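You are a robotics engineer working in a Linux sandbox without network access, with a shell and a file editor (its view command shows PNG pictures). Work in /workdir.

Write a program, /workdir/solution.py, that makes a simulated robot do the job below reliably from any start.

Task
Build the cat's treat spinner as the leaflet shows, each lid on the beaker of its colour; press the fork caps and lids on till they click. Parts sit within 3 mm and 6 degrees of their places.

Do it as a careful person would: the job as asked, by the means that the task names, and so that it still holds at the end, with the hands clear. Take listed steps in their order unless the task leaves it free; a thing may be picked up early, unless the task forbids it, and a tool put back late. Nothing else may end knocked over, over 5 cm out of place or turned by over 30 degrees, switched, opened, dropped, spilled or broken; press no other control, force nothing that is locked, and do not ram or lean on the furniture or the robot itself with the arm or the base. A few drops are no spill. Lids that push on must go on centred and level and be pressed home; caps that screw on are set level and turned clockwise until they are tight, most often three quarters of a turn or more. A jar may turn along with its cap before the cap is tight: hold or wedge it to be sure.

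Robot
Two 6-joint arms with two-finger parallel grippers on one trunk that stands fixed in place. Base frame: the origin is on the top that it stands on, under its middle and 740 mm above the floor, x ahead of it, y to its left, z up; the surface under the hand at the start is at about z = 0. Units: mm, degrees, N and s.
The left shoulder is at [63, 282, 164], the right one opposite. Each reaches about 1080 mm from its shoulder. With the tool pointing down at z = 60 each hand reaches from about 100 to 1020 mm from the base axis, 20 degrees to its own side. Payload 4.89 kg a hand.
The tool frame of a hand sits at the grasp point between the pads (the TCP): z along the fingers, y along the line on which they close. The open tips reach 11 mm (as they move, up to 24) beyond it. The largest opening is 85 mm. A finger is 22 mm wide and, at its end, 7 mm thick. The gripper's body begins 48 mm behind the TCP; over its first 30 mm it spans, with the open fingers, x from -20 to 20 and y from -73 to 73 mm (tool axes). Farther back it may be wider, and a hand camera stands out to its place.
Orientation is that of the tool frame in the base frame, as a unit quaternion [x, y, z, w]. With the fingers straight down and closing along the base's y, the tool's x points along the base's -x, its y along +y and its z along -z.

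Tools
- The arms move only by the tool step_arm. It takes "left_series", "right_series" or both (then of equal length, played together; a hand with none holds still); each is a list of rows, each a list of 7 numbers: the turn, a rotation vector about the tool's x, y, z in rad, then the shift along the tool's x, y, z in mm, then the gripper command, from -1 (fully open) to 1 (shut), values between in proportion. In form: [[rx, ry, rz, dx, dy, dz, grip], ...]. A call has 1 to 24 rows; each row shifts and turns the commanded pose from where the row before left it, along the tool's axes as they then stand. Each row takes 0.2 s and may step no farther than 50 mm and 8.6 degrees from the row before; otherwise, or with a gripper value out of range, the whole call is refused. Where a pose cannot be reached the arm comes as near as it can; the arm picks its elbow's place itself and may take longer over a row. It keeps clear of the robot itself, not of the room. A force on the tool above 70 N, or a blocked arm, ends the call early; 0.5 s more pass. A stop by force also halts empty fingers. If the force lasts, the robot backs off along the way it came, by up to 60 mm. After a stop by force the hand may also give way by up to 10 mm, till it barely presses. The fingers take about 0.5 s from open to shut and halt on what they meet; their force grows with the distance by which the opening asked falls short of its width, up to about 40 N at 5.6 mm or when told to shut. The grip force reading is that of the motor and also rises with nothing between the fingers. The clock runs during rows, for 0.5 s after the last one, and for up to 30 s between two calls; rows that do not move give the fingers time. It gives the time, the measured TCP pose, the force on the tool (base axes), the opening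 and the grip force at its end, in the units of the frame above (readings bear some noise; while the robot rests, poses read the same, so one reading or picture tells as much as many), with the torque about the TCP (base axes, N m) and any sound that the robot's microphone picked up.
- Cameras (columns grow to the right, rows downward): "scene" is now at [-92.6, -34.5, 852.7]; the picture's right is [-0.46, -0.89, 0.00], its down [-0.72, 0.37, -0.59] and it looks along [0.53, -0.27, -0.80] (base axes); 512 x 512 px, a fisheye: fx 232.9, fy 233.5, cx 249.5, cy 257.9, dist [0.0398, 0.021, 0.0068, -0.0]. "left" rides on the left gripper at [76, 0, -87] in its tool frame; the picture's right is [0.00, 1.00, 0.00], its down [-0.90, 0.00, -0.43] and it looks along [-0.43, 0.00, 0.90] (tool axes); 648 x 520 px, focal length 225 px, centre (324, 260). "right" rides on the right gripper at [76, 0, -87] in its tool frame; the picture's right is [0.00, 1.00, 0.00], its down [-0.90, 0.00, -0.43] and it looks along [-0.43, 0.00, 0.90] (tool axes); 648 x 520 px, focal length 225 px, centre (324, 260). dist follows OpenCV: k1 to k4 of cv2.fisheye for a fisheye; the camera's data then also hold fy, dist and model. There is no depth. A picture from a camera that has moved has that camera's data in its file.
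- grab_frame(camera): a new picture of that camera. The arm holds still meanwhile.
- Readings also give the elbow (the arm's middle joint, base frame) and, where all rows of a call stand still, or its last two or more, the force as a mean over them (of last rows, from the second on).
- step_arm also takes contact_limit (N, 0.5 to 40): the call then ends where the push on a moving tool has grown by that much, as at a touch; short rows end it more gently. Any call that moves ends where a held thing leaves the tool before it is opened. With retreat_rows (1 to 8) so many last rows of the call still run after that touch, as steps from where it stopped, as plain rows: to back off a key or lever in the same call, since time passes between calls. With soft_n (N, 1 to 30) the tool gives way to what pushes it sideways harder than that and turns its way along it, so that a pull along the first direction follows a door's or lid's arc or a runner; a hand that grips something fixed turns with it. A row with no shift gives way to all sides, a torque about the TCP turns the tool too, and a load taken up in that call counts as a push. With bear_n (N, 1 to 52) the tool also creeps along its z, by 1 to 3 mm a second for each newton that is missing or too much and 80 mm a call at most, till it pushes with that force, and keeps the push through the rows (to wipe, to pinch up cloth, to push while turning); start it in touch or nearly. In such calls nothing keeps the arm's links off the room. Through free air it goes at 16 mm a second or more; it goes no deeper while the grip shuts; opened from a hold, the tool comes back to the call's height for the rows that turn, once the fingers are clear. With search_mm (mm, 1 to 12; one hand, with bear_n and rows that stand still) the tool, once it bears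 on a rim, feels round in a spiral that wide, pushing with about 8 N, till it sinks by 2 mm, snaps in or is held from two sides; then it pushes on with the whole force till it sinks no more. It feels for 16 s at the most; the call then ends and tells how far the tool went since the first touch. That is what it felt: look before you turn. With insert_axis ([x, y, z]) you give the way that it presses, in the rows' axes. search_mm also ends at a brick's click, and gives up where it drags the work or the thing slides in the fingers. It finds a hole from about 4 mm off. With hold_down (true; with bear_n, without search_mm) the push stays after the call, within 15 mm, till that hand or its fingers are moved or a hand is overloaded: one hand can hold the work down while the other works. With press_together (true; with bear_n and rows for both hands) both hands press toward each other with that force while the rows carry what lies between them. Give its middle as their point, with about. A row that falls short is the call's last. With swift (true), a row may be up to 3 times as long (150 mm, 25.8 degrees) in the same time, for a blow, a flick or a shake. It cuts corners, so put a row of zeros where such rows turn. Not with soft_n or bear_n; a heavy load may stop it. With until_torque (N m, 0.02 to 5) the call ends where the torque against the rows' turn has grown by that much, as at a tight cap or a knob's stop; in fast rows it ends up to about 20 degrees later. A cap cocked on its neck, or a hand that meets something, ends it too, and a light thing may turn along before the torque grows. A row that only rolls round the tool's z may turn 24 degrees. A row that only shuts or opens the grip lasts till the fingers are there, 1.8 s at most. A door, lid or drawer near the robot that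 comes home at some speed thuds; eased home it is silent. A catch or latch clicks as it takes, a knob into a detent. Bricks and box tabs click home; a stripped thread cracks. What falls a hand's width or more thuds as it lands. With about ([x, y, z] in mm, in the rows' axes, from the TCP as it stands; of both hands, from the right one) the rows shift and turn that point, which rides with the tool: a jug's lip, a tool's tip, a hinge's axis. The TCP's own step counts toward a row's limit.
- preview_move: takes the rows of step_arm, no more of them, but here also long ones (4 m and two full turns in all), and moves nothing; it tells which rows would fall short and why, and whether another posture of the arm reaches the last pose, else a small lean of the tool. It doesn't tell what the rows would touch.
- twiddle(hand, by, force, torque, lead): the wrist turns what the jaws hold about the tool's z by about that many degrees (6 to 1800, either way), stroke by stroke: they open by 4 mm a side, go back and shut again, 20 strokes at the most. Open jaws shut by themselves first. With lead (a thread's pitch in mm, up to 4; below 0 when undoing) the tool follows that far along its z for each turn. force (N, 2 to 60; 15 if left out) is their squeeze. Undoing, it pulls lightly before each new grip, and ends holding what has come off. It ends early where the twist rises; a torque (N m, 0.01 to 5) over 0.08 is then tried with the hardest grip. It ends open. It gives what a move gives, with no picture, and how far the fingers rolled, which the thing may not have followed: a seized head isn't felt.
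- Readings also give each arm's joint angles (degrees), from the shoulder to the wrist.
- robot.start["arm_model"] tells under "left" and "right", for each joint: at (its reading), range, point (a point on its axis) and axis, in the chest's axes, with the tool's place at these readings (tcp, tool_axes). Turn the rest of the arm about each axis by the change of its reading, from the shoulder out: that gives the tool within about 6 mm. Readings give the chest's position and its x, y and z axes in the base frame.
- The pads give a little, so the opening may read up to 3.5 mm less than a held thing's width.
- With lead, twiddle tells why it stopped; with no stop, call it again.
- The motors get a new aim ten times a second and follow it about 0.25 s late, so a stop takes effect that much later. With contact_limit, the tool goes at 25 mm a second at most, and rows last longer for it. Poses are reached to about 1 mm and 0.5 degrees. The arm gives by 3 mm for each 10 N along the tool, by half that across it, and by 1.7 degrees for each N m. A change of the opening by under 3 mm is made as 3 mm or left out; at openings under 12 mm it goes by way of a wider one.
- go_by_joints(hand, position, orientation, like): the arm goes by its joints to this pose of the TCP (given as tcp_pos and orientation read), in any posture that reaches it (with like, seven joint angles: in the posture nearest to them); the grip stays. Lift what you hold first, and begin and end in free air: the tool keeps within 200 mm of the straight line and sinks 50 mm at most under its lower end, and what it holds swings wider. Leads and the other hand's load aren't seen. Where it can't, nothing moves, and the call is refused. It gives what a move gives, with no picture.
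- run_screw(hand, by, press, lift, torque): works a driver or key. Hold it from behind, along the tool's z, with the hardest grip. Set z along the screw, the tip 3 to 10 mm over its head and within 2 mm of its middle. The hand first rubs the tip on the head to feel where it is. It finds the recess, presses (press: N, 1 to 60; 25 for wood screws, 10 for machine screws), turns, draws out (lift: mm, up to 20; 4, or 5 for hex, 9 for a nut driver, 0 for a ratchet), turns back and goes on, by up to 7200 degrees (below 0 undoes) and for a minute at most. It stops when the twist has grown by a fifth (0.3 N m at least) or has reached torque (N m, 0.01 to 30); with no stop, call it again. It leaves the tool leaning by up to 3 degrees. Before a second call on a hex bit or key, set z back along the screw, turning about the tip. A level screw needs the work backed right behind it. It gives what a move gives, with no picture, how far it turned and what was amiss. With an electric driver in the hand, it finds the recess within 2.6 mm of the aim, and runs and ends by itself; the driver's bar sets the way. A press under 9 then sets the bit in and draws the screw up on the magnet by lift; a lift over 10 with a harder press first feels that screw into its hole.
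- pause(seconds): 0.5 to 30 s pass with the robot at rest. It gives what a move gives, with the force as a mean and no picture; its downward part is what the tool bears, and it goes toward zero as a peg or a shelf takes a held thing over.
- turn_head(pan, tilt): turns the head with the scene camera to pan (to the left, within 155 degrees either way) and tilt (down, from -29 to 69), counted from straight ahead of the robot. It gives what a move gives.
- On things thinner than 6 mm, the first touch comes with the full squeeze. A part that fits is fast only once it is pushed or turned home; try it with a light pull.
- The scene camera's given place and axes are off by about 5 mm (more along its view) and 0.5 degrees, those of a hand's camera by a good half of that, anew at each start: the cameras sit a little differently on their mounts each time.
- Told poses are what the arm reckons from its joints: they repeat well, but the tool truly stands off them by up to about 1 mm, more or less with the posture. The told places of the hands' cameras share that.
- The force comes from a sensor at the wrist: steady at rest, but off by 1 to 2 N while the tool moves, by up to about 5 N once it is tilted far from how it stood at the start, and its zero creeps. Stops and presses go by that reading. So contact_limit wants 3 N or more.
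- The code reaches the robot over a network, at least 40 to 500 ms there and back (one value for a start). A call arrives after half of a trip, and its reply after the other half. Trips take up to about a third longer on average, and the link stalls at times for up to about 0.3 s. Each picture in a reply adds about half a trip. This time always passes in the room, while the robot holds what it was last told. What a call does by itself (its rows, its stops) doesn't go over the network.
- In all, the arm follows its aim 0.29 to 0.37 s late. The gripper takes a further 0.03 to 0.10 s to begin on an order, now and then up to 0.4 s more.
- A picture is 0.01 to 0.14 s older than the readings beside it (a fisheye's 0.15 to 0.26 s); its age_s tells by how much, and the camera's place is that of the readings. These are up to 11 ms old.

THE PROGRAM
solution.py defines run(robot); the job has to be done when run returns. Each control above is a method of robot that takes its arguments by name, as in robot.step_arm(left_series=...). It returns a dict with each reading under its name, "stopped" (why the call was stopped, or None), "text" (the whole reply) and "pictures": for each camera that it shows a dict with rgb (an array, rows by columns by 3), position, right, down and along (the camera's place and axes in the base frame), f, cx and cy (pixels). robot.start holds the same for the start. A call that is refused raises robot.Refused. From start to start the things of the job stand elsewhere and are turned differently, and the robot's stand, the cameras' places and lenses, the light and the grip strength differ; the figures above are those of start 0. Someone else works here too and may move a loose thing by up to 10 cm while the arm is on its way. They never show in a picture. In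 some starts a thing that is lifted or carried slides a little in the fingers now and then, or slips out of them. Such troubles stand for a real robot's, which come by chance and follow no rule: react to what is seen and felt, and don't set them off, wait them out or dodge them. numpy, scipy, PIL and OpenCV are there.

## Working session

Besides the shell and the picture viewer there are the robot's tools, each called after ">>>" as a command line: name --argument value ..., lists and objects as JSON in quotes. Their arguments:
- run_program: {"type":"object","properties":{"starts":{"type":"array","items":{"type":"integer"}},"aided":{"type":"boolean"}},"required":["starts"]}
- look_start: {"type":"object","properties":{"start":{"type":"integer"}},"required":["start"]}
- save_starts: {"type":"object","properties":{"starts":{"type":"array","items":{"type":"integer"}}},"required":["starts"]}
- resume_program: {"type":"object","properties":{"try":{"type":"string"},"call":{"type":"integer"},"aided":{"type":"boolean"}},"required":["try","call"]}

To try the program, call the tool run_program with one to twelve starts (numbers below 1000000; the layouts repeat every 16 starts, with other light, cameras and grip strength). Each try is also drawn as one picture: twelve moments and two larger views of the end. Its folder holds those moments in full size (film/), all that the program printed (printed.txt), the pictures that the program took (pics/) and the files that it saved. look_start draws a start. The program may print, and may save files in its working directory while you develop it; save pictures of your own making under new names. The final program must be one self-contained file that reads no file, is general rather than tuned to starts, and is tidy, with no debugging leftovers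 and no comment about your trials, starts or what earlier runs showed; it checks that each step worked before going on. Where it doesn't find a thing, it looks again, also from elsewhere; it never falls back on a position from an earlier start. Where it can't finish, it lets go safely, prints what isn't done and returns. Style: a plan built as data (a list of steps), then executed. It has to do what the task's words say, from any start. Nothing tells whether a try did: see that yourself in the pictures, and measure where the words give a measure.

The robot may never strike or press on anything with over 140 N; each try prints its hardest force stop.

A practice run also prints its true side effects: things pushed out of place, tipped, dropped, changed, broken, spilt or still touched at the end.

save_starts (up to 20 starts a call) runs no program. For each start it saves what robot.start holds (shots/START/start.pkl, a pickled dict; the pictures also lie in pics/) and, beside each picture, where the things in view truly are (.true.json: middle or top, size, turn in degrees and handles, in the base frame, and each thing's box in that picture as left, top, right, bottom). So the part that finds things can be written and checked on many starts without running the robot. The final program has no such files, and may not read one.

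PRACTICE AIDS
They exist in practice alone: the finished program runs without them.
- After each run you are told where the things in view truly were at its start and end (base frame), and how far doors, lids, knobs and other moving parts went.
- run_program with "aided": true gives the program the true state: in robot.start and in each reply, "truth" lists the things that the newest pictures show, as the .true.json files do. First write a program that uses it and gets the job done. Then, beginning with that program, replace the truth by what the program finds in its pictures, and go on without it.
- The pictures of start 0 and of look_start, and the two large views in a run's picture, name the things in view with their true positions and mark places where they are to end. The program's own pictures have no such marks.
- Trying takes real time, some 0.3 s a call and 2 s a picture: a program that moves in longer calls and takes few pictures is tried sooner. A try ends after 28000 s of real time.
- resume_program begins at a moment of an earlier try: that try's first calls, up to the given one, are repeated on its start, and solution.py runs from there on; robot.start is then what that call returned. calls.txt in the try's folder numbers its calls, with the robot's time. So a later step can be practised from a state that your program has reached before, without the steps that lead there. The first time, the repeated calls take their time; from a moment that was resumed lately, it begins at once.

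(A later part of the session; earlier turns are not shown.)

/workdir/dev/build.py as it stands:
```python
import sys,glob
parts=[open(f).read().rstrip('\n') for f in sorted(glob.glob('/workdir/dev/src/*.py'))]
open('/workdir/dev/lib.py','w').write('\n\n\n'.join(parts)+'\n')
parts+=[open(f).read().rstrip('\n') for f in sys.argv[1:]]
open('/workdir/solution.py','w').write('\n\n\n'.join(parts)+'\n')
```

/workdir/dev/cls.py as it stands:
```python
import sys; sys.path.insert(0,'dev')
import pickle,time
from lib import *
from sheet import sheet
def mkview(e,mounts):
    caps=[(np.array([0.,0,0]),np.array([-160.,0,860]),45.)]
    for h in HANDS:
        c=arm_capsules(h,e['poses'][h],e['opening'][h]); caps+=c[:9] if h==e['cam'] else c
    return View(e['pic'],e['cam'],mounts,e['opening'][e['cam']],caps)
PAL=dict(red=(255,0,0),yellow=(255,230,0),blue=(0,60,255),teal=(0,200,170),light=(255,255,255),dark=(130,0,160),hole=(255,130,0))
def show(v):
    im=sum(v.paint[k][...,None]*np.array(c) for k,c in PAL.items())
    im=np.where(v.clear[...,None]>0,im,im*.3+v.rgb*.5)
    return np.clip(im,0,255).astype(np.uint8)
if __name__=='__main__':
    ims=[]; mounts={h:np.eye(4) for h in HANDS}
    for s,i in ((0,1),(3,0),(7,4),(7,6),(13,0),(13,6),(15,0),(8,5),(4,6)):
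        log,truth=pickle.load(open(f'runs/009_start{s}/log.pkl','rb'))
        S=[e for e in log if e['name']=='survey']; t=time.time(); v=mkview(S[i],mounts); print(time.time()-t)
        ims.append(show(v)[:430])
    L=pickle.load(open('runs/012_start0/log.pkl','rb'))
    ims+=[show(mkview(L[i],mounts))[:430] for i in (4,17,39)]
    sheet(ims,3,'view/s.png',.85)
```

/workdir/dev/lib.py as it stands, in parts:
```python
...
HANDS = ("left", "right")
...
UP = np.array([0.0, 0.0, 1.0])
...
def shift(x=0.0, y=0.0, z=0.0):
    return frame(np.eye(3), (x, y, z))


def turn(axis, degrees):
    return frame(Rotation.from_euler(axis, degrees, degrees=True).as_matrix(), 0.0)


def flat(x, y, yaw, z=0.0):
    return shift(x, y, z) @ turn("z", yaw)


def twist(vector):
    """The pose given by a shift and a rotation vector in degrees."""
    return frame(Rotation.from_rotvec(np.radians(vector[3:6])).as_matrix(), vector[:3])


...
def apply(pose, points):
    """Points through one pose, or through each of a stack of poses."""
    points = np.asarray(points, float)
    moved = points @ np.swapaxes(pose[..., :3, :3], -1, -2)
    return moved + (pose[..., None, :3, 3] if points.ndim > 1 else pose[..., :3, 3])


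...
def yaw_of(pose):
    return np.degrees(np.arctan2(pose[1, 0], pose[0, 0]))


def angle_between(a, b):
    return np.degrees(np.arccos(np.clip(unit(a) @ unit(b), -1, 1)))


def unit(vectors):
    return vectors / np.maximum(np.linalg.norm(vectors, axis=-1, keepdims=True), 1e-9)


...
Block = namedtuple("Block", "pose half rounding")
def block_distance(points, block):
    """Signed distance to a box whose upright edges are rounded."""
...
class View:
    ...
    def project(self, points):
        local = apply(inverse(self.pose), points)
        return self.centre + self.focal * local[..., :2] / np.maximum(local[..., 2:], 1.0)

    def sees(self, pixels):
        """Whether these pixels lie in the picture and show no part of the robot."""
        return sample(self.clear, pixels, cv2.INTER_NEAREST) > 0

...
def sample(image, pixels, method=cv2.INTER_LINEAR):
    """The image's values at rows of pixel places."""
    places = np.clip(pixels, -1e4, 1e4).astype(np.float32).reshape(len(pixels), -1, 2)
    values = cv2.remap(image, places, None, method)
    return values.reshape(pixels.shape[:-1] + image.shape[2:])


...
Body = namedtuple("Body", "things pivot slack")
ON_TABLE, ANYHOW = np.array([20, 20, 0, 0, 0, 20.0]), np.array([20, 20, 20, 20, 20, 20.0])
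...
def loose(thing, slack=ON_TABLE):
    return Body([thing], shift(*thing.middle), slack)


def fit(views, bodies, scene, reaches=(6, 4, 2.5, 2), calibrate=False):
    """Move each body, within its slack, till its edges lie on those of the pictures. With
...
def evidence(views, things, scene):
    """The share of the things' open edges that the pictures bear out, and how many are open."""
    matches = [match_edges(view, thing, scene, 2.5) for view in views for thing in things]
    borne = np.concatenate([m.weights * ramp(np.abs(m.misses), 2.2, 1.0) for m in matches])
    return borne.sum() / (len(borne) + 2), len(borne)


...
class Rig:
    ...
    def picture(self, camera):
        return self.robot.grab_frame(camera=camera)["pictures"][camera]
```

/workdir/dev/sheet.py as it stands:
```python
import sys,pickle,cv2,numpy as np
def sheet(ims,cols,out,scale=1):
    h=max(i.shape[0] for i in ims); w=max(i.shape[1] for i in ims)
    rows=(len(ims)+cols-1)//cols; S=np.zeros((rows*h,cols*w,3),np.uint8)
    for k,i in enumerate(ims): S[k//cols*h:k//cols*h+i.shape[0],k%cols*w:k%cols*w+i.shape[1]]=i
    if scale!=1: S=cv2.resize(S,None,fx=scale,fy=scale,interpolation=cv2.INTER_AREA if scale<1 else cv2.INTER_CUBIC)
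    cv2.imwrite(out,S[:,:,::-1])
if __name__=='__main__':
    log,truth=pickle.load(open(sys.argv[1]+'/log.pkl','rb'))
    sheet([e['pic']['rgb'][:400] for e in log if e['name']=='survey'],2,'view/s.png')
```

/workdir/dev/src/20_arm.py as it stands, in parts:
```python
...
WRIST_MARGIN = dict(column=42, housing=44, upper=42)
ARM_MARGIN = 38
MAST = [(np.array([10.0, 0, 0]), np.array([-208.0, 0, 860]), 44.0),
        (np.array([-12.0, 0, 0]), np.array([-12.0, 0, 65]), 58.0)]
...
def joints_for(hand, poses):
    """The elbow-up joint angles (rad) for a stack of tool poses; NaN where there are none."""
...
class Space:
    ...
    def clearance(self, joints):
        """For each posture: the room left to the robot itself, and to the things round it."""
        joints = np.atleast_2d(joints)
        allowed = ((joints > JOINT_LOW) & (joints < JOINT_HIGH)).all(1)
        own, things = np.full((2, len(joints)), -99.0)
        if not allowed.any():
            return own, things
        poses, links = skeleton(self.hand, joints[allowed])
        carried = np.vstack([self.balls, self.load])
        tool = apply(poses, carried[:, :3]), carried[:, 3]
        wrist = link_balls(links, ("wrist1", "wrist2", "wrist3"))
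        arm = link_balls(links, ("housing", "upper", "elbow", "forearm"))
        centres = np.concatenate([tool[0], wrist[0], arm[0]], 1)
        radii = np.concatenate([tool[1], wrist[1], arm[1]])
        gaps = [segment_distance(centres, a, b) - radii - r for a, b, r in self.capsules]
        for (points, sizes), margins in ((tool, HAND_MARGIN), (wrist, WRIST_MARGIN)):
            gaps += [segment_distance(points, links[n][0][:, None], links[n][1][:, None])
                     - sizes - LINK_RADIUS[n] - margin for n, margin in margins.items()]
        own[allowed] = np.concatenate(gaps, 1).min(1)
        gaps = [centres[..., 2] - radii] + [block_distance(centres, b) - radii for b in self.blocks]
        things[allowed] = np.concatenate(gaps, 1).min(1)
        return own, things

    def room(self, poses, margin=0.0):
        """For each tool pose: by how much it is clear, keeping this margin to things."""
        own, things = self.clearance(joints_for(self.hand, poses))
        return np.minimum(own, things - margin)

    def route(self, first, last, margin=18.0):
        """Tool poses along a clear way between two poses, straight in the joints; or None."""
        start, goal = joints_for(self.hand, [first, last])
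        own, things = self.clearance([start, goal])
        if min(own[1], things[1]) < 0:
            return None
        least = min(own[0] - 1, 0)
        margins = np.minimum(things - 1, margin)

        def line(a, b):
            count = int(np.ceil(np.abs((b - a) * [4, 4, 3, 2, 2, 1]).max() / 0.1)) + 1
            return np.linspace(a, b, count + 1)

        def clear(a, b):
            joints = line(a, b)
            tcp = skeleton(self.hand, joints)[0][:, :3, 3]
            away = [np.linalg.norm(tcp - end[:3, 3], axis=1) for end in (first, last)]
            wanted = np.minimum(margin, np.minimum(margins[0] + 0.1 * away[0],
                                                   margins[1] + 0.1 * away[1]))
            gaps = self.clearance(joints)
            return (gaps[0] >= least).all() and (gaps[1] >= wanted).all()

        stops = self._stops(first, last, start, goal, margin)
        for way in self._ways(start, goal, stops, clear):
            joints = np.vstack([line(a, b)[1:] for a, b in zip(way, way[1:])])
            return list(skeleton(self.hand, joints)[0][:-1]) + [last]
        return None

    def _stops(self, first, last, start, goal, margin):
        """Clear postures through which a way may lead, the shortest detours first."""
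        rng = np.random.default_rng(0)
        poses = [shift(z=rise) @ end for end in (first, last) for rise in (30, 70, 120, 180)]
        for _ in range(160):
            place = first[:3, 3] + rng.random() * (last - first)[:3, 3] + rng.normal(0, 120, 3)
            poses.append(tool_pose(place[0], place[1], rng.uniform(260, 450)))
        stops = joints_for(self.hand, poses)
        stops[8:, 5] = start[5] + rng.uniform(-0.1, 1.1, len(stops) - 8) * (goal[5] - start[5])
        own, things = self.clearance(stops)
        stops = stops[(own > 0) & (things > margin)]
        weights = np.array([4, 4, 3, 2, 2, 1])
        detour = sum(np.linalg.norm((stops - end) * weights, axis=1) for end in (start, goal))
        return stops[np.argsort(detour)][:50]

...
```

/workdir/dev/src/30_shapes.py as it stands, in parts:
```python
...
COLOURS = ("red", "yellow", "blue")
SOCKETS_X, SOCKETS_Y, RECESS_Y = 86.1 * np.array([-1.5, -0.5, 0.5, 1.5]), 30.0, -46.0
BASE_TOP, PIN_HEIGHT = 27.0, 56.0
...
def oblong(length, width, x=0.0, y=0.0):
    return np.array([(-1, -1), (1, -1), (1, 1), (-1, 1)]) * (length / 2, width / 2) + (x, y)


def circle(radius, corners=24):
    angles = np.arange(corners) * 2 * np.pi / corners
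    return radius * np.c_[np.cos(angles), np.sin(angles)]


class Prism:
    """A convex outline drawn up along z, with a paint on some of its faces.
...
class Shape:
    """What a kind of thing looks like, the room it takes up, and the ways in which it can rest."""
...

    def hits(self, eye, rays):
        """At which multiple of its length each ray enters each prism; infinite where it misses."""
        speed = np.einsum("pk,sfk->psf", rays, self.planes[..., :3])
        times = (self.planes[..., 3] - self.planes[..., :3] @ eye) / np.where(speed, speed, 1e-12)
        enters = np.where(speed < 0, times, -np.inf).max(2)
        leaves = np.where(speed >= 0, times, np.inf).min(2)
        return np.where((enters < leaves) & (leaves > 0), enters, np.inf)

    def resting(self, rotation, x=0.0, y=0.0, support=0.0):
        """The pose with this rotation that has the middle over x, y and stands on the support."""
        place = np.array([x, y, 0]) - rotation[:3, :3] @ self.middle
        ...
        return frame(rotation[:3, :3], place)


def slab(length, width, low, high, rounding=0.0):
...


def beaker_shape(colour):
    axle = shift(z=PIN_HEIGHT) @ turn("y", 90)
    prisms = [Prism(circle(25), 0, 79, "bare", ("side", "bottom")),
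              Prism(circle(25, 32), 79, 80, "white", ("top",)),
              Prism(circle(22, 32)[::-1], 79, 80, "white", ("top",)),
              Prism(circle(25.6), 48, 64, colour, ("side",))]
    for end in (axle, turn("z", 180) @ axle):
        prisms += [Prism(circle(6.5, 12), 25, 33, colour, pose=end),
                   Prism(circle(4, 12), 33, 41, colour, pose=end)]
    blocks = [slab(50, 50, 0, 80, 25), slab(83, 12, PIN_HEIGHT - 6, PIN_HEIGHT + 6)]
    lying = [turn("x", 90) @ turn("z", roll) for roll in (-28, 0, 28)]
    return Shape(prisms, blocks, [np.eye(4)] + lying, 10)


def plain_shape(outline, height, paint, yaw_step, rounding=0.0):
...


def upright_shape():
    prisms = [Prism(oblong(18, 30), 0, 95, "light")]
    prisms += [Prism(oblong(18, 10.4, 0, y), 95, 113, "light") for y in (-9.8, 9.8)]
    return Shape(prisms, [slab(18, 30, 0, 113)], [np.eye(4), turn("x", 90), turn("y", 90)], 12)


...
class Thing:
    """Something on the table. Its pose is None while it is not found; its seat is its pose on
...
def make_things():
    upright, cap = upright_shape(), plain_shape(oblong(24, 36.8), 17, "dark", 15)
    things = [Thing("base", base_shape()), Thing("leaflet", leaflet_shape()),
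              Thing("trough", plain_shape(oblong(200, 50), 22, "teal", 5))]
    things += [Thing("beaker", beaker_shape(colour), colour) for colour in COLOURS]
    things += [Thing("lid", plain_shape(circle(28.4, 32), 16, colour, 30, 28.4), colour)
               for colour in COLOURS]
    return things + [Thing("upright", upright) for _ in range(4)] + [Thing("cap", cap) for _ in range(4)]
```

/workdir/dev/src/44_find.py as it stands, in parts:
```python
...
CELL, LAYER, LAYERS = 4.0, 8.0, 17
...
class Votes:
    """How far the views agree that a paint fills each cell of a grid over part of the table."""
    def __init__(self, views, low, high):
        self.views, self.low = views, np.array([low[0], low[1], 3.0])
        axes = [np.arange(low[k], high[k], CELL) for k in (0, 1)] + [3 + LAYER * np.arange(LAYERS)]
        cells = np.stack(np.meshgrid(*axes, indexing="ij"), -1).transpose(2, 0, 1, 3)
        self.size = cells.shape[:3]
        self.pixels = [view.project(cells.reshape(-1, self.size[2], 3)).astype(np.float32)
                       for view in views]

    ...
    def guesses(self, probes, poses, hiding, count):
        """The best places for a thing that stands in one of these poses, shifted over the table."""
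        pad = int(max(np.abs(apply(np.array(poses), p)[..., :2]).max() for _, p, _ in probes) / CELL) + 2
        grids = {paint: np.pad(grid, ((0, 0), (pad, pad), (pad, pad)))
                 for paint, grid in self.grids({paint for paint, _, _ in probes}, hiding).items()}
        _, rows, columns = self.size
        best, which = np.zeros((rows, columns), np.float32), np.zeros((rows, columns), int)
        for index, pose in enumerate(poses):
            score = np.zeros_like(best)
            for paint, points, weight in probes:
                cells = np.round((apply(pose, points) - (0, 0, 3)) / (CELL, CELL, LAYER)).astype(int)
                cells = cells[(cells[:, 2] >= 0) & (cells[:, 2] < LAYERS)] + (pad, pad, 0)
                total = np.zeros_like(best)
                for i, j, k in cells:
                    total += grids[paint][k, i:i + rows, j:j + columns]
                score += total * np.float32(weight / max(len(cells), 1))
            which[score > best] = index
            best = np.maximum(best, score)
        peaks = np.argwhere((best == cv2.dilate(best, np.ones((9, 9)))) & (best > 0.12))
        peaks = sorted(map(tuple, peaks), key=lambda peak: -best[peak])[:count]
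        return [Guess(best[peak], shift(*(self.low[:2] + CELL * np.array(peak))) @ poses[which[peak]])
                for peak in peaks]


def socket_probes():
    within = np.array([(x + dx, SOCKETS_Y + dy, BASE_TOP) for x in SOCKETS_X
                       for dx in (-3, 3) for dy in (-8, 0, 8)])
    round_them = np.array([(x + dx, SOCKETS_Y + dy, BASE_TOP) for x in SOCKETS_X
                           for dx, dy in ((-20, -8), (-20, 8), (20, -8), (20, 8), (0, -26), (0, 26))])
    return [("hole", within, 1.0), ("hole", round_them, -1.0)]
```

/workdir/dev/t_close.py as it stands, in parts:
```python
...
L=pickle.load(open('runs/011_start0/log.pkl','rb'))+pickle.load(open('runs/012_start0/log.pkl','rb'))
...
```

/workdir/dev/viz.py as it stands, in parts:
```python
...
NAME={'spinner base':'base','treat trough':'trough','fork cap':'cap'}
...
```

View /workdir/view/s.png

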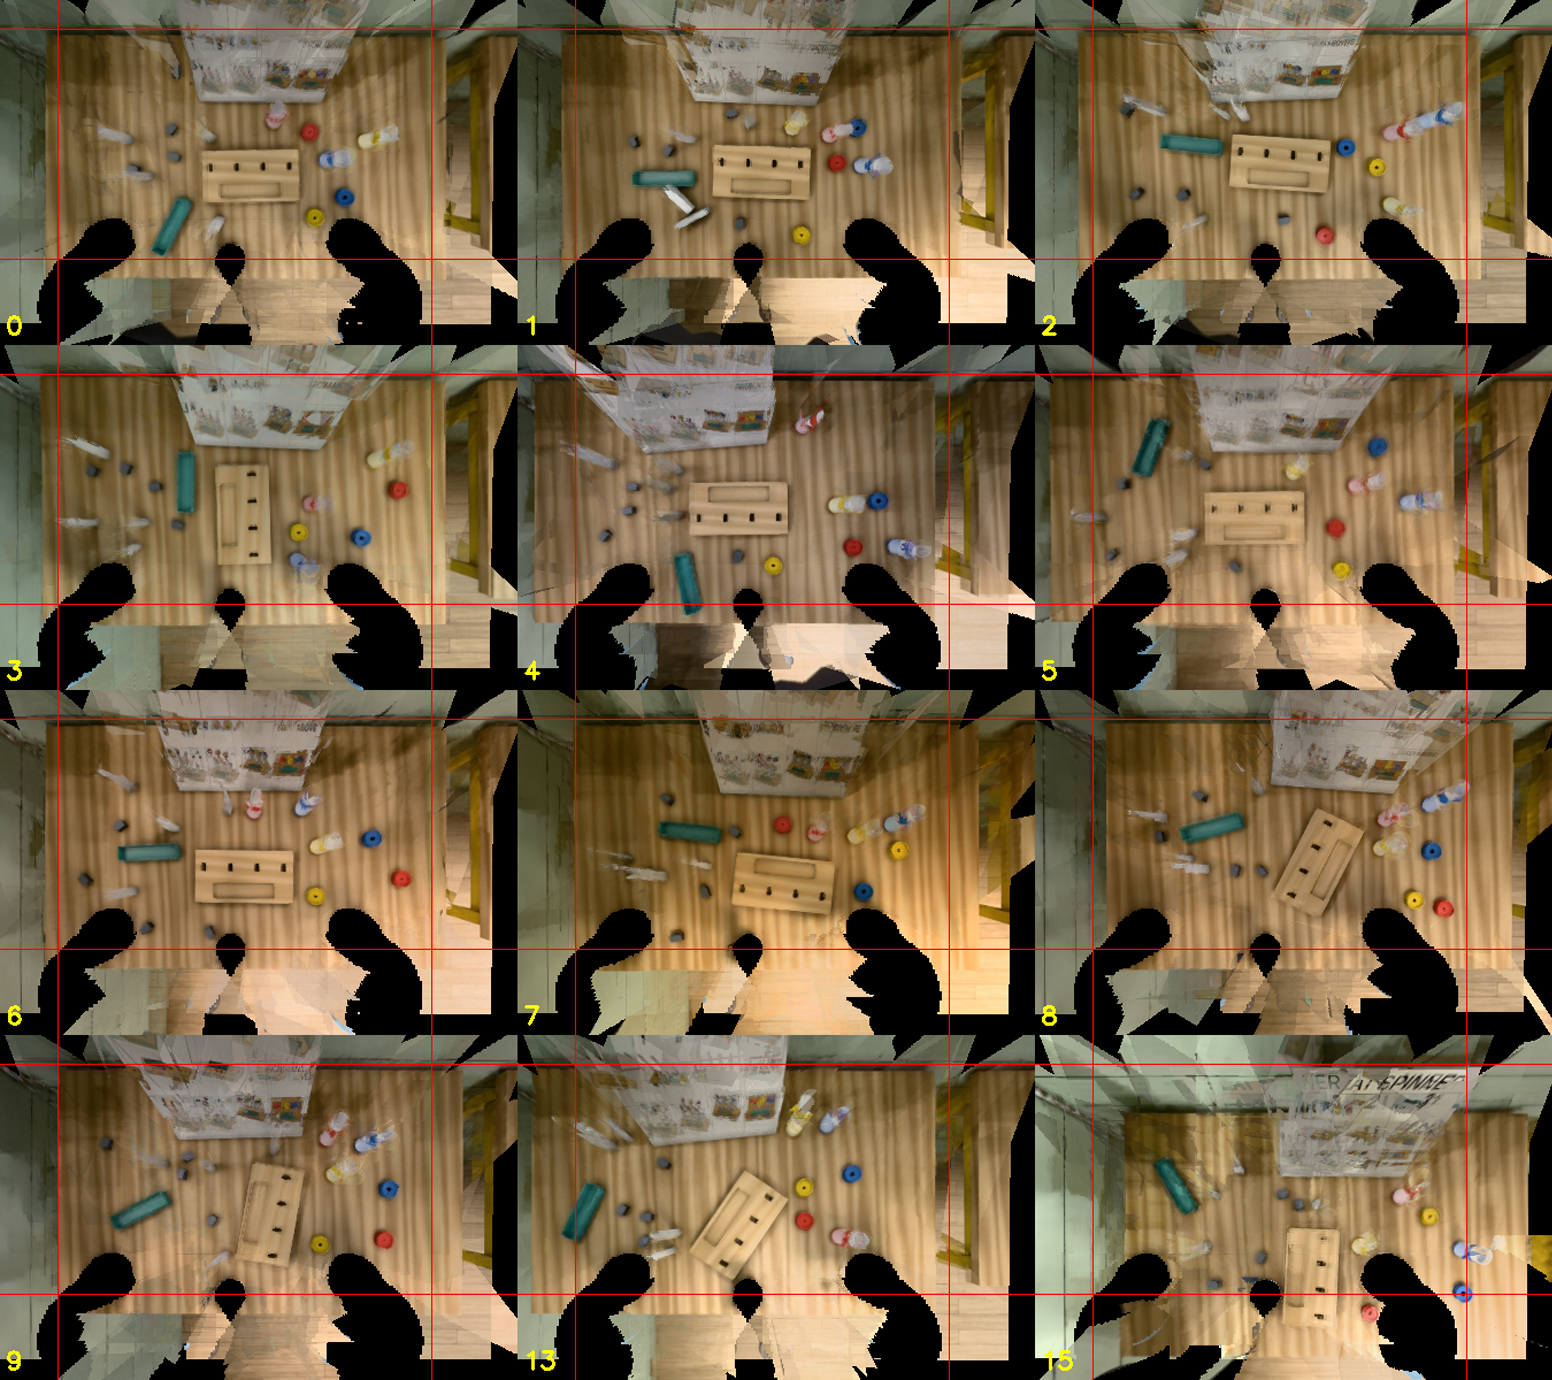

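```bash
cd /workdir && cat > dev/t_wall.py <<'E'
from viz import *
from t_close import L,mounts
import warnings; warnings.simplefilter('ignore')
log,truth=pickle.load(open('runs/009_start0/log.pkl','rb'))
V=[mkview(e,mounts) for e in log+L[:36]+L[60:92] if e['cam']=='left']
def plane(P):
    S=[]
    for v in V:
        u=v.project(P.reshape(-1,3)).reshape(P.shape[:2]+(2,)); ok=v.sees(u)&(sample(v.paint['bare'],u)>.7)
        if ok.mean()<.05: continue
        g=np.log(sample(v.tones,u).mean(2)+8); w=cv2.GaussianBlur(ok.astype(np.float32),(0,0),5)
        g=g-cv2.GaussianBlur(g*ok,(0,0),5)/(w+1e-6); S.append(np.where(ok,g,np.nan))
    S=np.array(S); n=np.isfinite(S).sum(0); m=np.nanmean(S,0)
    return np.nansum((np.nansum(S,0)**2-np.nansum(S*S,0)))/np.nansum((n-1)*np.nansum(S*S,0)),m
zs=np.arange(400,-50,-3.)
for y in range(630,760,10):
    xs=np.arange(100,780,3.); X,Z=np.meshgrid(xs,zs); print('left',y,round(plane(np.dstack([X,0*X+y,Z]))[0],2),end='; ')
print()
for x in range(770,900,10):
    ys=np.arange(150,640,3.); Y,Z=np.meshgrid(ys,zs); print('far',x,round(plane(np.dstack([0*Y+x,Y,Z]))[0],2),end='; ')
for k,P in (('x',np.dstack(np.meshgrid(np.arange(740,820,2.),np.arange(250,600,10.))+(np.zeros((35,40)),))),('y',np.dstack(np.meshgrid(np.arange(600,680,2.),np.arange(250,600,10.))[::-1]+(np.zeros((35,40)),)))):
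    S=[]
    for v in V:
        u=v.project(P.reshape(-1,3)).reshape(P.shape[:2]+(2,)); S.append(np.where(v.sees(u),sample(v.paint['bare'],u),np.nan))
    print('\n',k,np.nanmean(S,(0,1)).round(1))
E
python3 dev/t_wall.py; python3 - <<'E'
import pickle,cv2,sys
sys.path.insert(0,'/workdir/dev')
from sheet import sheet
ims=[]
for s in (15,8):
    log,_=pickle.load(open(f'/workdir/runs/009_start{s}/log.pkl','rb')); ims.append(log[0]['pic']['rgb'])
sheet(ims,2,'/workdir/view/s.png',1.5)
E
```

```text
left 630 0.02; left 640 0.04; left 650 0.11; left 660 0.03; left 670 0.03; left 680 0.03; left 690 0.04; left 700 0.04; left 710 0.06; left 720 0.06; left 730 0.08; left 740 0.08; left 750 0.1; 
far 770 0.32; far 780 0.47; far 790 0.54; far 800 0.58; far 810 0.31; far 820 0.18; far 830 0.14; far 840 0.18; far 850 0.15; far 860 0.16; far 870 0.19; far 880 0.2; far 890 0.14; 
 x [0.1 0.1 0.1 0.1 0.1 0.1 0.1 0.1 0.1 0.1 0.1 0.1 0.1 0.1 0.1 0.1 0.1 0.1 0.2 0.4 0.7 1.  1.  1.  1.  1.  1.  1.  1.  1.  1.  1.  1.  1.  1.  1.  1.  1.  1.  1. ]

 y [0.1 0.  0.  0.  0.  0.  0.  0.  0.  0.  0.  0.  0.  0.  0.  0.  0.  0.  0.  0.  0.  0.1 0.2 0.5 0.8 0.9 1.  1.  1.  1.  1.  1.  1.  1.  1.  1.  1.  1.  1.  1. ]
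```

View /workdir/view/s.png

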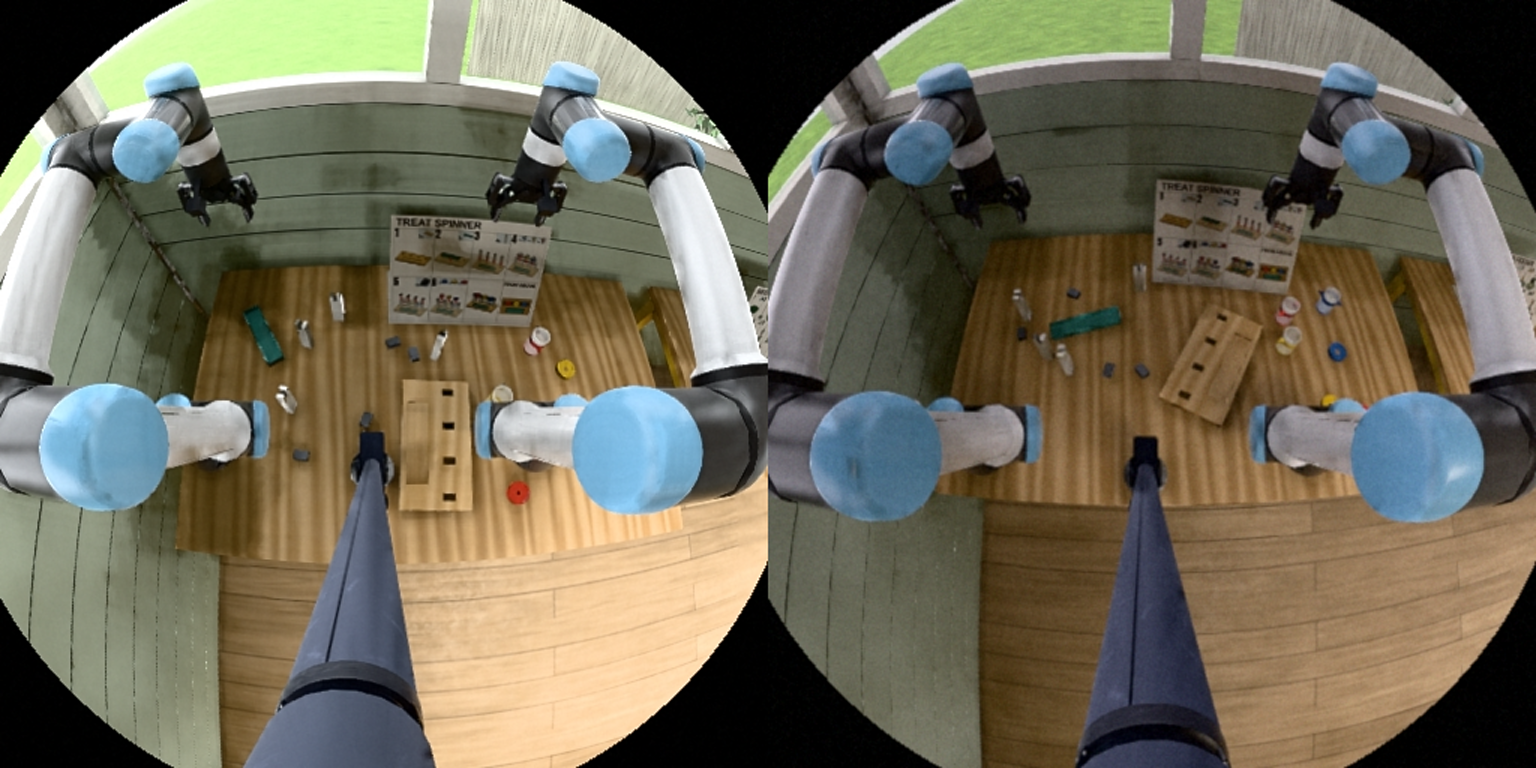

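```bash
cd /workdir && python3 - <<'E'
import pickle,cv2,numpy as np
for s,pts in ((15,[(220,700),(219,600),(150,235),(200,305),(110,180),(110,150),(300,85),(600,75)]),(8,[(980-768,700),(981-768,520)])):
    log,_=pickle.load(open(f'runs/009_start{s}/log.pkl','rb')); p=log[0]['pic']
    K=np.array([[p['f'],0,p['cx']],[0,p['fy'],p['cy']],[0,0,1]]); R=np.c_[p['right'],p['down'],p['along']]
    for u in pts:
        q=cv2.fisheye.undistortPoints(np.array([[u]],float)/1.5,K,np.array(p['dist']))[0,0]; d=R@np.r_[q,1]; c=np.array(p['position'])
        print(s,u,'floor',(c+d*(-740-c[2])/d[2]).round(),'farwall',(c+d*((645 if s==15 else 795)-c[0])/d[0]).round())
E
```

```text
15 (220, 700) floor [-1003.   698.  -740.] farwall [ 645. -580. 2143.]
15 (219, 600) floor [-516.  700. -740.] farwall [  645. -1266.  3683.]
15 (150, 235) floor [1704. 1640. -740.] farwall [645. 679. 183.]
15 (200, 305) floor [1027. 1024. -740.] farwall [ 645.  678. -207.]
15 (110, 180) floor [2603. 2489. -740.] farwall [645. 688. 400.]
15 (110, 150) floor [3234. 2829. -740.] farwall [645. 634. 482.]
15 (300, 85) floor [4043.  804. -740.] farwall [645. 145. 551.]
15 (600, 75) floor [ 5525. -3407.  -740.] farwall [ 645. -453.  626.]
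8 (212, 700) floor [-1008.   738.  -740.] farwall [ 795. -731. 2396.]
8 (213, 520) floor [-147.  747. -740.] farwall [   795. -15078.  32627.]
```

```bash
cd /workdir
python3 - <<'E'
s=open('dev/src/20_arm.py').read()
s=s.replace('''        """For each posture: the room left to the robot itself, and to the things round it."""''','''        """For each posture: the room left to the robot itself, to the things, and to the table."""''')
s=s.replace('''        own, things = np.full((2, len(joints)), -99.0)
        if not allowed.any():
            return own, things
''','''        own, things, table = np.full((3, len(joints)), -99.0)
        if not allowed.any():
            return own, things, table
''')
s=s.replace('''        gaps = [centres[..., 2] - radii] + [block_distance(centres, b) - radii for b in self.blocks]
        things[allowed] = np.concatenate(gaps, 1).min(1)
        return own, things

    def room(self, poses, margin=0.0):
        """For each tool pose: by how much it is clear, keeping this margin to things."""
        own, things = self.clearance(joints_for(self.hand, poses))
        return np.minimum(own, things - margin)
''','''        things[allowed] = np.min([(block_distance(centres, b) - radii).min(1) for b in self.blocks], 0)
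        table[allowed] = (centres[..., 2] - radii).min(1)
        return own, things, table

    def room(self, poses):
        """For each tool pose, the least room left; negative where it cannot be taken."""
        own, things, table = self.clearance(joints_for(self.hand, poses))
        return np.where(table > TABLE_MARGIN, np.minimum(own + OWN_ROOM, things), -99.0) - np.where(own < 0, 99, 0)

    def lowest(self, pose):
        """The height of the lowest point of the hand and its load."""
        carried = np.vstack([self.balls, self.load])
        return (apply(pose, carried[:, :3])[:, 2] - carried[:, 3]).min()
''')
s=s.replace('''        own, things = self.clearance([start, goal])
        if min''','''        own, things = self._gaps([start, goal])
        if min''').replace("gaps = self.clearance(joints)","gaps = self._gaps(joints)").replace("own, things = self.clearance(stops)","own, things = self._gaps(stops)")
s=s.replace('''    def _stops(''','''    def _gaps(self, joints):
        own, things, table = self.clearance(joints)
        return own, np.minimum(things, table)

    def _stops(''')
s=s.replace("ARM_MARGIN = 38\n","ARM_MARGIN, TABLE_MARGIN, OWN_ROOM = 38, 1.5, 3\n")
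s=s.replace('''    allowed = ''','''    allowed = ''')
open('dev/src/20_arm.py','w').write(s)

s=open('dev/src/30_shapes.py').read()
s=s.replace('''    return Shape(prisms, [slab(18, 30, 0, 113)], [np.eye(4), turn("x", 90), turn("y", 90)], 12)''','''    prisms += [Prism(oblong(18, 9.2, -104)[::-1], 8, 9, "white", ("top",), turn("z", yaw) @ turn("y", 90))
               for yaw in (0, 180)]
    rests = [np.eye(4), turn("x", 90), turn("y", 90), turn("x", 180)]
    return Shape(prisms, [slab(18, 30, 0, 113)], rests, 12)''')
s=s.replace("[np.eye(4)] + lying, 10)",'[np.eye(4)] + lying + [turn("x", 180)], 10)')
s=s.replace('''    def hits(self''','''    def outline(self, count=60):
        """Some points that span the shape."""
        points = np.vstack([self.corners, self.edges[:, 0]])
        chosen = [0]
        gaps = np.full(len(points), np.inf)
        while len(chosen) < count:
            gaps = np.minimum(gaps, np.linalg.norm(points - points[chosen[-1]], axis=1))
            chosen.append(gaps.argmax())
        return points[chosen]

    def hits(self''')
s=s.replace('''    things += [Thing("beaker", beaker_shape(colour), colour) for colour in COLOURS]
    things += [Thing("lid", plain_shape(circle(28.4, 32), 16, colour, 30, 28.4), colour)
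               for colour in COLOURS]
''','''    things += [Thing("lid", plain_shape(circle(28.4, 32), 16, colour, 30, 28.4), colour)
               for colour in COLOURS]
    things += [Thing("beaker", beaker_shape(colour), colour) for colour in COLOURS]
''')
open('dev/src/30_shapes.py','w').write(s)

s=open('dev/src/44_find.py').read()
s=s[:s.index('def socket_probes')]
s=s.replace('''        self.views, self.low = views, np.array([low[0], low[1], 3.0])''','''        self.views, self.low = views, np.array(low[:2])''').replace("self.low[:2] + CELL","self.low + CELL")
open('dev/src/44_find.py','w').write(s.rstrip()+'\n')
E
cat > dev/src/46_world.py <<'E'
# ---------------------------------------------------------------- what stands where

TABLE_LENGTH, TABLE_DEPTH, LEFT_WALL_GAP = 1400.0, 850.0, 170.0
SURE, LIKELY, GONE = 0.62, 0.45, 0.3
NEARLY_FLAT = np.array([20, 20, 1.0, 0.15, 0.15, 20])


def tilt_of(pose):
    return angle_between(pose[:3, 2], UP)


def levelled(pose):
    return flat(pose[0, 3], pose[1, 3], yaw_of(pose))


class World:
    """The table and the things on it, as far as the pictures have shown them."""

    def __init__(self):
        self.things = make_things()
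        self.base = self.things[0]
        self.mounts = {hand: np.eye(4) for hand in HANDS}
        self.far = self.left = None

    def known(self, *skip):
        return [t for t in self.things if t.pose is not None and t not in skip]

    def lost(self):
        return [t for t in self.things if t.pose is None and t.seat is None]

    def built_in(self):
        return [t for t in self.things if t.seat is not None]

    def group(self, thing):
        """The thing with all that moves with it."""
        return [thing] + (self.built_in() if thing is self.base else [])

    def put(self, thing, pose):
        thing.pose = pose
        for part in self.group(thing)[1:]:
            part.pose = None if pose is None else pose @ part.seat

    def blocks(self, *skip):
        walls = [Block(shift(x=self.far + 100), np.array([100, 3000, 3000]), 0.0),
                 Block(shift(y=self.left + LEFT_WALL_GAP + 100), np.array([3000, 100, 3000]), 0.0)]
        return walls + [block for thing in self.known(*skip) for block in thing.blocks()]

    def bounds(self):
        return np.array([self.far - TABLE_DEPTH, self.left - TABLE_LENGTH]), np.array([self.far, self.left])

    def measure_table(self, views):
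        """Find the table's far and left edges, beyond which the walls stand."""
        along, across = np.arange(450.0, 1100, 4), np.arange(0.0, 1, 0.01)
        strips = [np.dstack(np.broadcast_arrays(along[:, None], 1000 * across - 550, 0)),
                  np.dstack(np.broadcast_arrays(450 * across + 130, along[:, None], 0))]
        edges = []
        for points in strips:
            pixels = [view.project(points) for view in views]
            seen = [view.sees(p) for view, p in zip(views, pixels)]
            wood = sum(s * (1 - sample(v.paint["bare"], p)) for v, p, s in zip(views, pixels, seen))
            share = np.percentile(wood / np.maximum(sum(seen), 1), 75, axis=1)
            edges.append(along[np.cumsum(share - 0.5).argmax()])
        self.far, self.left = edges

    def search(self, views, middle=None, span=None, only=None):
        """Look for the lost things: on the whole table, or within a span of a place."""
        low, high = self.bounds()
        if middle is not None:
            low, high = np.maximum(low, middle[:2] - span), np.minimum(high, middle[:2] + span)
        if (high - low).min() < 4 * CELL:
            return
        votes = Votes(views, low, high)
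        for needed in (SURE, LIKELY):
            for name in dict.fromkeys(t.name for t in self.lost() if only is None or t in only):
                lost = [t for t in self.lost() if t.name == name]
                for pose in self._candidates(votes, lost[0], len(lost)):
                    if lost and self._confirm(views, lost[0], pose, needed):
                        lost.pop(0)

    def _probes(self, thing):
        if thing is not self.base:
            return thing.shape.probes()
        parts = self.built_in()
        probes = [(paint, apply(part.seat, points), weight / len(parts))
                  for part in parts for paint, points, weight in part.shape.probes(24)]
        if not any(part.kind == "upright" for part in parts):
            for spots, weight in (([(3, 8), (-3, 8), (3, -8), (-3, -8)], 1.0),
                                  ([(20, 0), (-20, 0), (0, 26), (0, -26)], -1.0)):
                points = [(x + dx, SOCKETS_Y + dy, BASE_TOP) for x in SOCKETS_X for dx, dy in spots]
                probes.append(("hole", np.array(points), weight))
        return probes

    def _candidates(self, votes, thing, count):
        """Fitted poses that the thing may have, the best first."""
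        shape, probes, found = thing.shape, self._probes(thing), []
        supports = [0.0] if len(shape.rests) == 1 or self.base.pose is None else [0.0, BASE_TOP - 3]
        for support, rest in itertools.product(supports, shape.rests):
            usual = not support and rest is shape.rests[0]
            poses = [shape.resting(turn("z", yaw) @ rest, support=support)
                     for yaw in np.arange(0, 360, shape.yaw_step)]
            for guess in votes.guesses(probes, poses, self.known(self.base), count + 2 + usual):
                ends = [np.eye(4)] if usual else [np.eye(4), turn("x", 180)]
                for end in ends:
                    self.put(thing, guess.pose @ shift(*shape.middle) @ end @ shift(*-shape.middle))
                    merit = self._try(votes.views, thing, usual)
                    found.append((merit + 0.1 * usual, thing.pose))
            self.put(thing, None)
            if sum(merit > 0.78 for merit, _ in found) >= count and usual:
                break
        return [pose for _, pose in sorted(found, key=lambda entry: -entry[0])]

    def _try(self, views, thing, usual):
        """Fit the thing from where it is supposed to be; returns the evidence for it."""
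        group, scene, mounts = self.group(thing), self.known(), dict(self.mounts)
        fit(views, [Body(group, shift(*thing.middle), ON_TABLE)], scene, (8, 5, 3),
            calibrate=thing is self.base)
        if not usual and evidence(views, group, scene)[0] > 0.2:
            self.fit_freely(views, thing)
        merit = evidence(views, group, scene)[0]
        self.mounts.update(mounts)
        return merit

    def fit_freely(self, views, thing):
        """Fit a thing that may lie or lean anyhow; lay it flat where it is nearly so."""
        fit(views, [loose(thing, ANYHOW)], self.known(), (7, 5, 3, 2))
        up = thing.pose[2, :3]
        axis = np.eye(3)[np.abs(up).argmax()] * np.sign(up[np.abs(up).argmax()])
        if thing.kind in ("beaker", "lid") and abs(up[2]) < 0.7:
            axis = unit(up * (1, 1, 0))
        lean = np.cross(thing.pose[:3, :3] @ axis, UP)
        laid = thing.shape.resting(twist(np.r_[0, 0, 0, np.degrees(lean)]) @ thing.pose, *thing.middle[:2])
        if angle_between(up, axis) < 4 and abs((laid - thing.pose)[2, 3]) < 4:
            thing.pose = laid
            fit(views, [loose(thing)], self.known(), (3, 2))

    def _confirm(self, views, thing, pose, needed):
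        self.put(thing, pose)
        free = all(block_distance(thing.middle, b) > 2 for other in self.known(*self.group(thing))
                   for b in other.blocks()) or thing is self.base
        if free and thing is self.base:
            fit(views, [Body(self.group(thing), shift(*thing.middle), ON_TABLE)], self.known(),
                calibrate=not self.built_in())
        merit, count = evidence(views, self.group(thing), self.known())
        if not (free and merit > needed and count > 20):
            self.put(thing, None)
        return thing.pose is not None

    def calibrate(self, views):
        """Fit the cameras' mounts and all loose things together."""
        things = [t for t in self.known() if t.kind != "leaflet" and t.seat is None]
        fit(views, [loose(t) for t in things], self.known(), (4, 3, 2, 2), calibrate=True)

    def track(self, view, thing):
        """Fit a thing anew to one picture. False, leaving it as it was, if it is not there."""
        before, group = thing.pose, self.group(thing)
        slack = ON_TABLE
        if thing is self.base:
            self.put(thing, levelled(before))
            slack = NEARLY_FLAT
        fit([view], [Body(group, shift(*thing.middle), slack)], self.known(), (9, 5, 3, 2))
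        merit, count = evidence([view], group, self.known())
        there = merit > (LIKELY if thing is self.base else 0.4) and count > 12
        if not there:
            self.put(thing, before)
        return there

    def notice_moves(self, view, *skip):
        """Where the picture shows that a loose thing has left its place, look for it near by."""
        for thing in self.known(*skip, *self.built_in()):
            merit, count = evidence([view], self.group(thing), self.known())
            near = np.linalg.norm(thing.middle - view.pose[:3, 3]) < 420
            if merit > GONE or count < 30 or not near or self.track(view, thing):
                continue
            before, middle = thing.pose, thing.middle
            self.put(thing, None)
            self.search([view], middle, 130, only=[thing])
            if thing.pose is None:
                self.put(thing, before)
E
cat > dev/t_world.py <<'E'
from viz import *
def err(t,truth):
    if t.pose is None: return 'LOST'
    C=[x for x in truth if NAME.get(x['name'],x['name'])==t.name]
    if not C: return '(?)'
    m=t.middle; c=min(C,key=lambda x:np.linalg.norm(m-x['centre']))
    per=360 if t.kind in('base','leaflet') else 180
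    return '%.1f/%d'%(np.linalg.norm(m-c['centre']),0 if t.kind=='lid' else round((yaw_of(t.pose)-c['yaw']+per/2)%per-per/2))+('' if tilt_of(t.pose)<1 and c['tilt']<1 else '/T%d:%d'%(tilt_of(t.pose),c['tilt']))
if __name__=='__main__':
  for s in map(int,sys.argv[1:]):
    log,truth=pickle.load(open(f'runs/009_start{s}/log.pkl','rb'))
    W=World(); V=[mkview(e,W.mounts) for e in log if e['cam']!='scene']; V=V[:7]+V[-8:-1]
    t0=time.time(); W.measure_table(V); W.search(V); W.calibrate(V)
    print(s,W.far,W.left,'%.0fs'%(time.time()-t0),' '.join('%s:%s(%.2f)'%(t.name[0]+t.kind[:2],err(t,truth),evidence(V,[t],W.known())[0] if t.pose is not None else 0) for t in W.things),flush=True)
E
python3 dev/build.py && (OMP_NUM_THREADS=1 python3 dev/t_world.py 0 1 2 3 4 5 > /tmp/a.txt 2>&1 & OMP_NUM_THREADS=1 python3 dev/t_world.py 6 7 8 9 13 15 > /tmp/b.txt 2>&1; wait; cat /tmp/a.txt /tmp/b.txt)
```

```text
Still running in the background as job /tmp/bash_jobs.1000/e868859f87cd (pid 2937).
```

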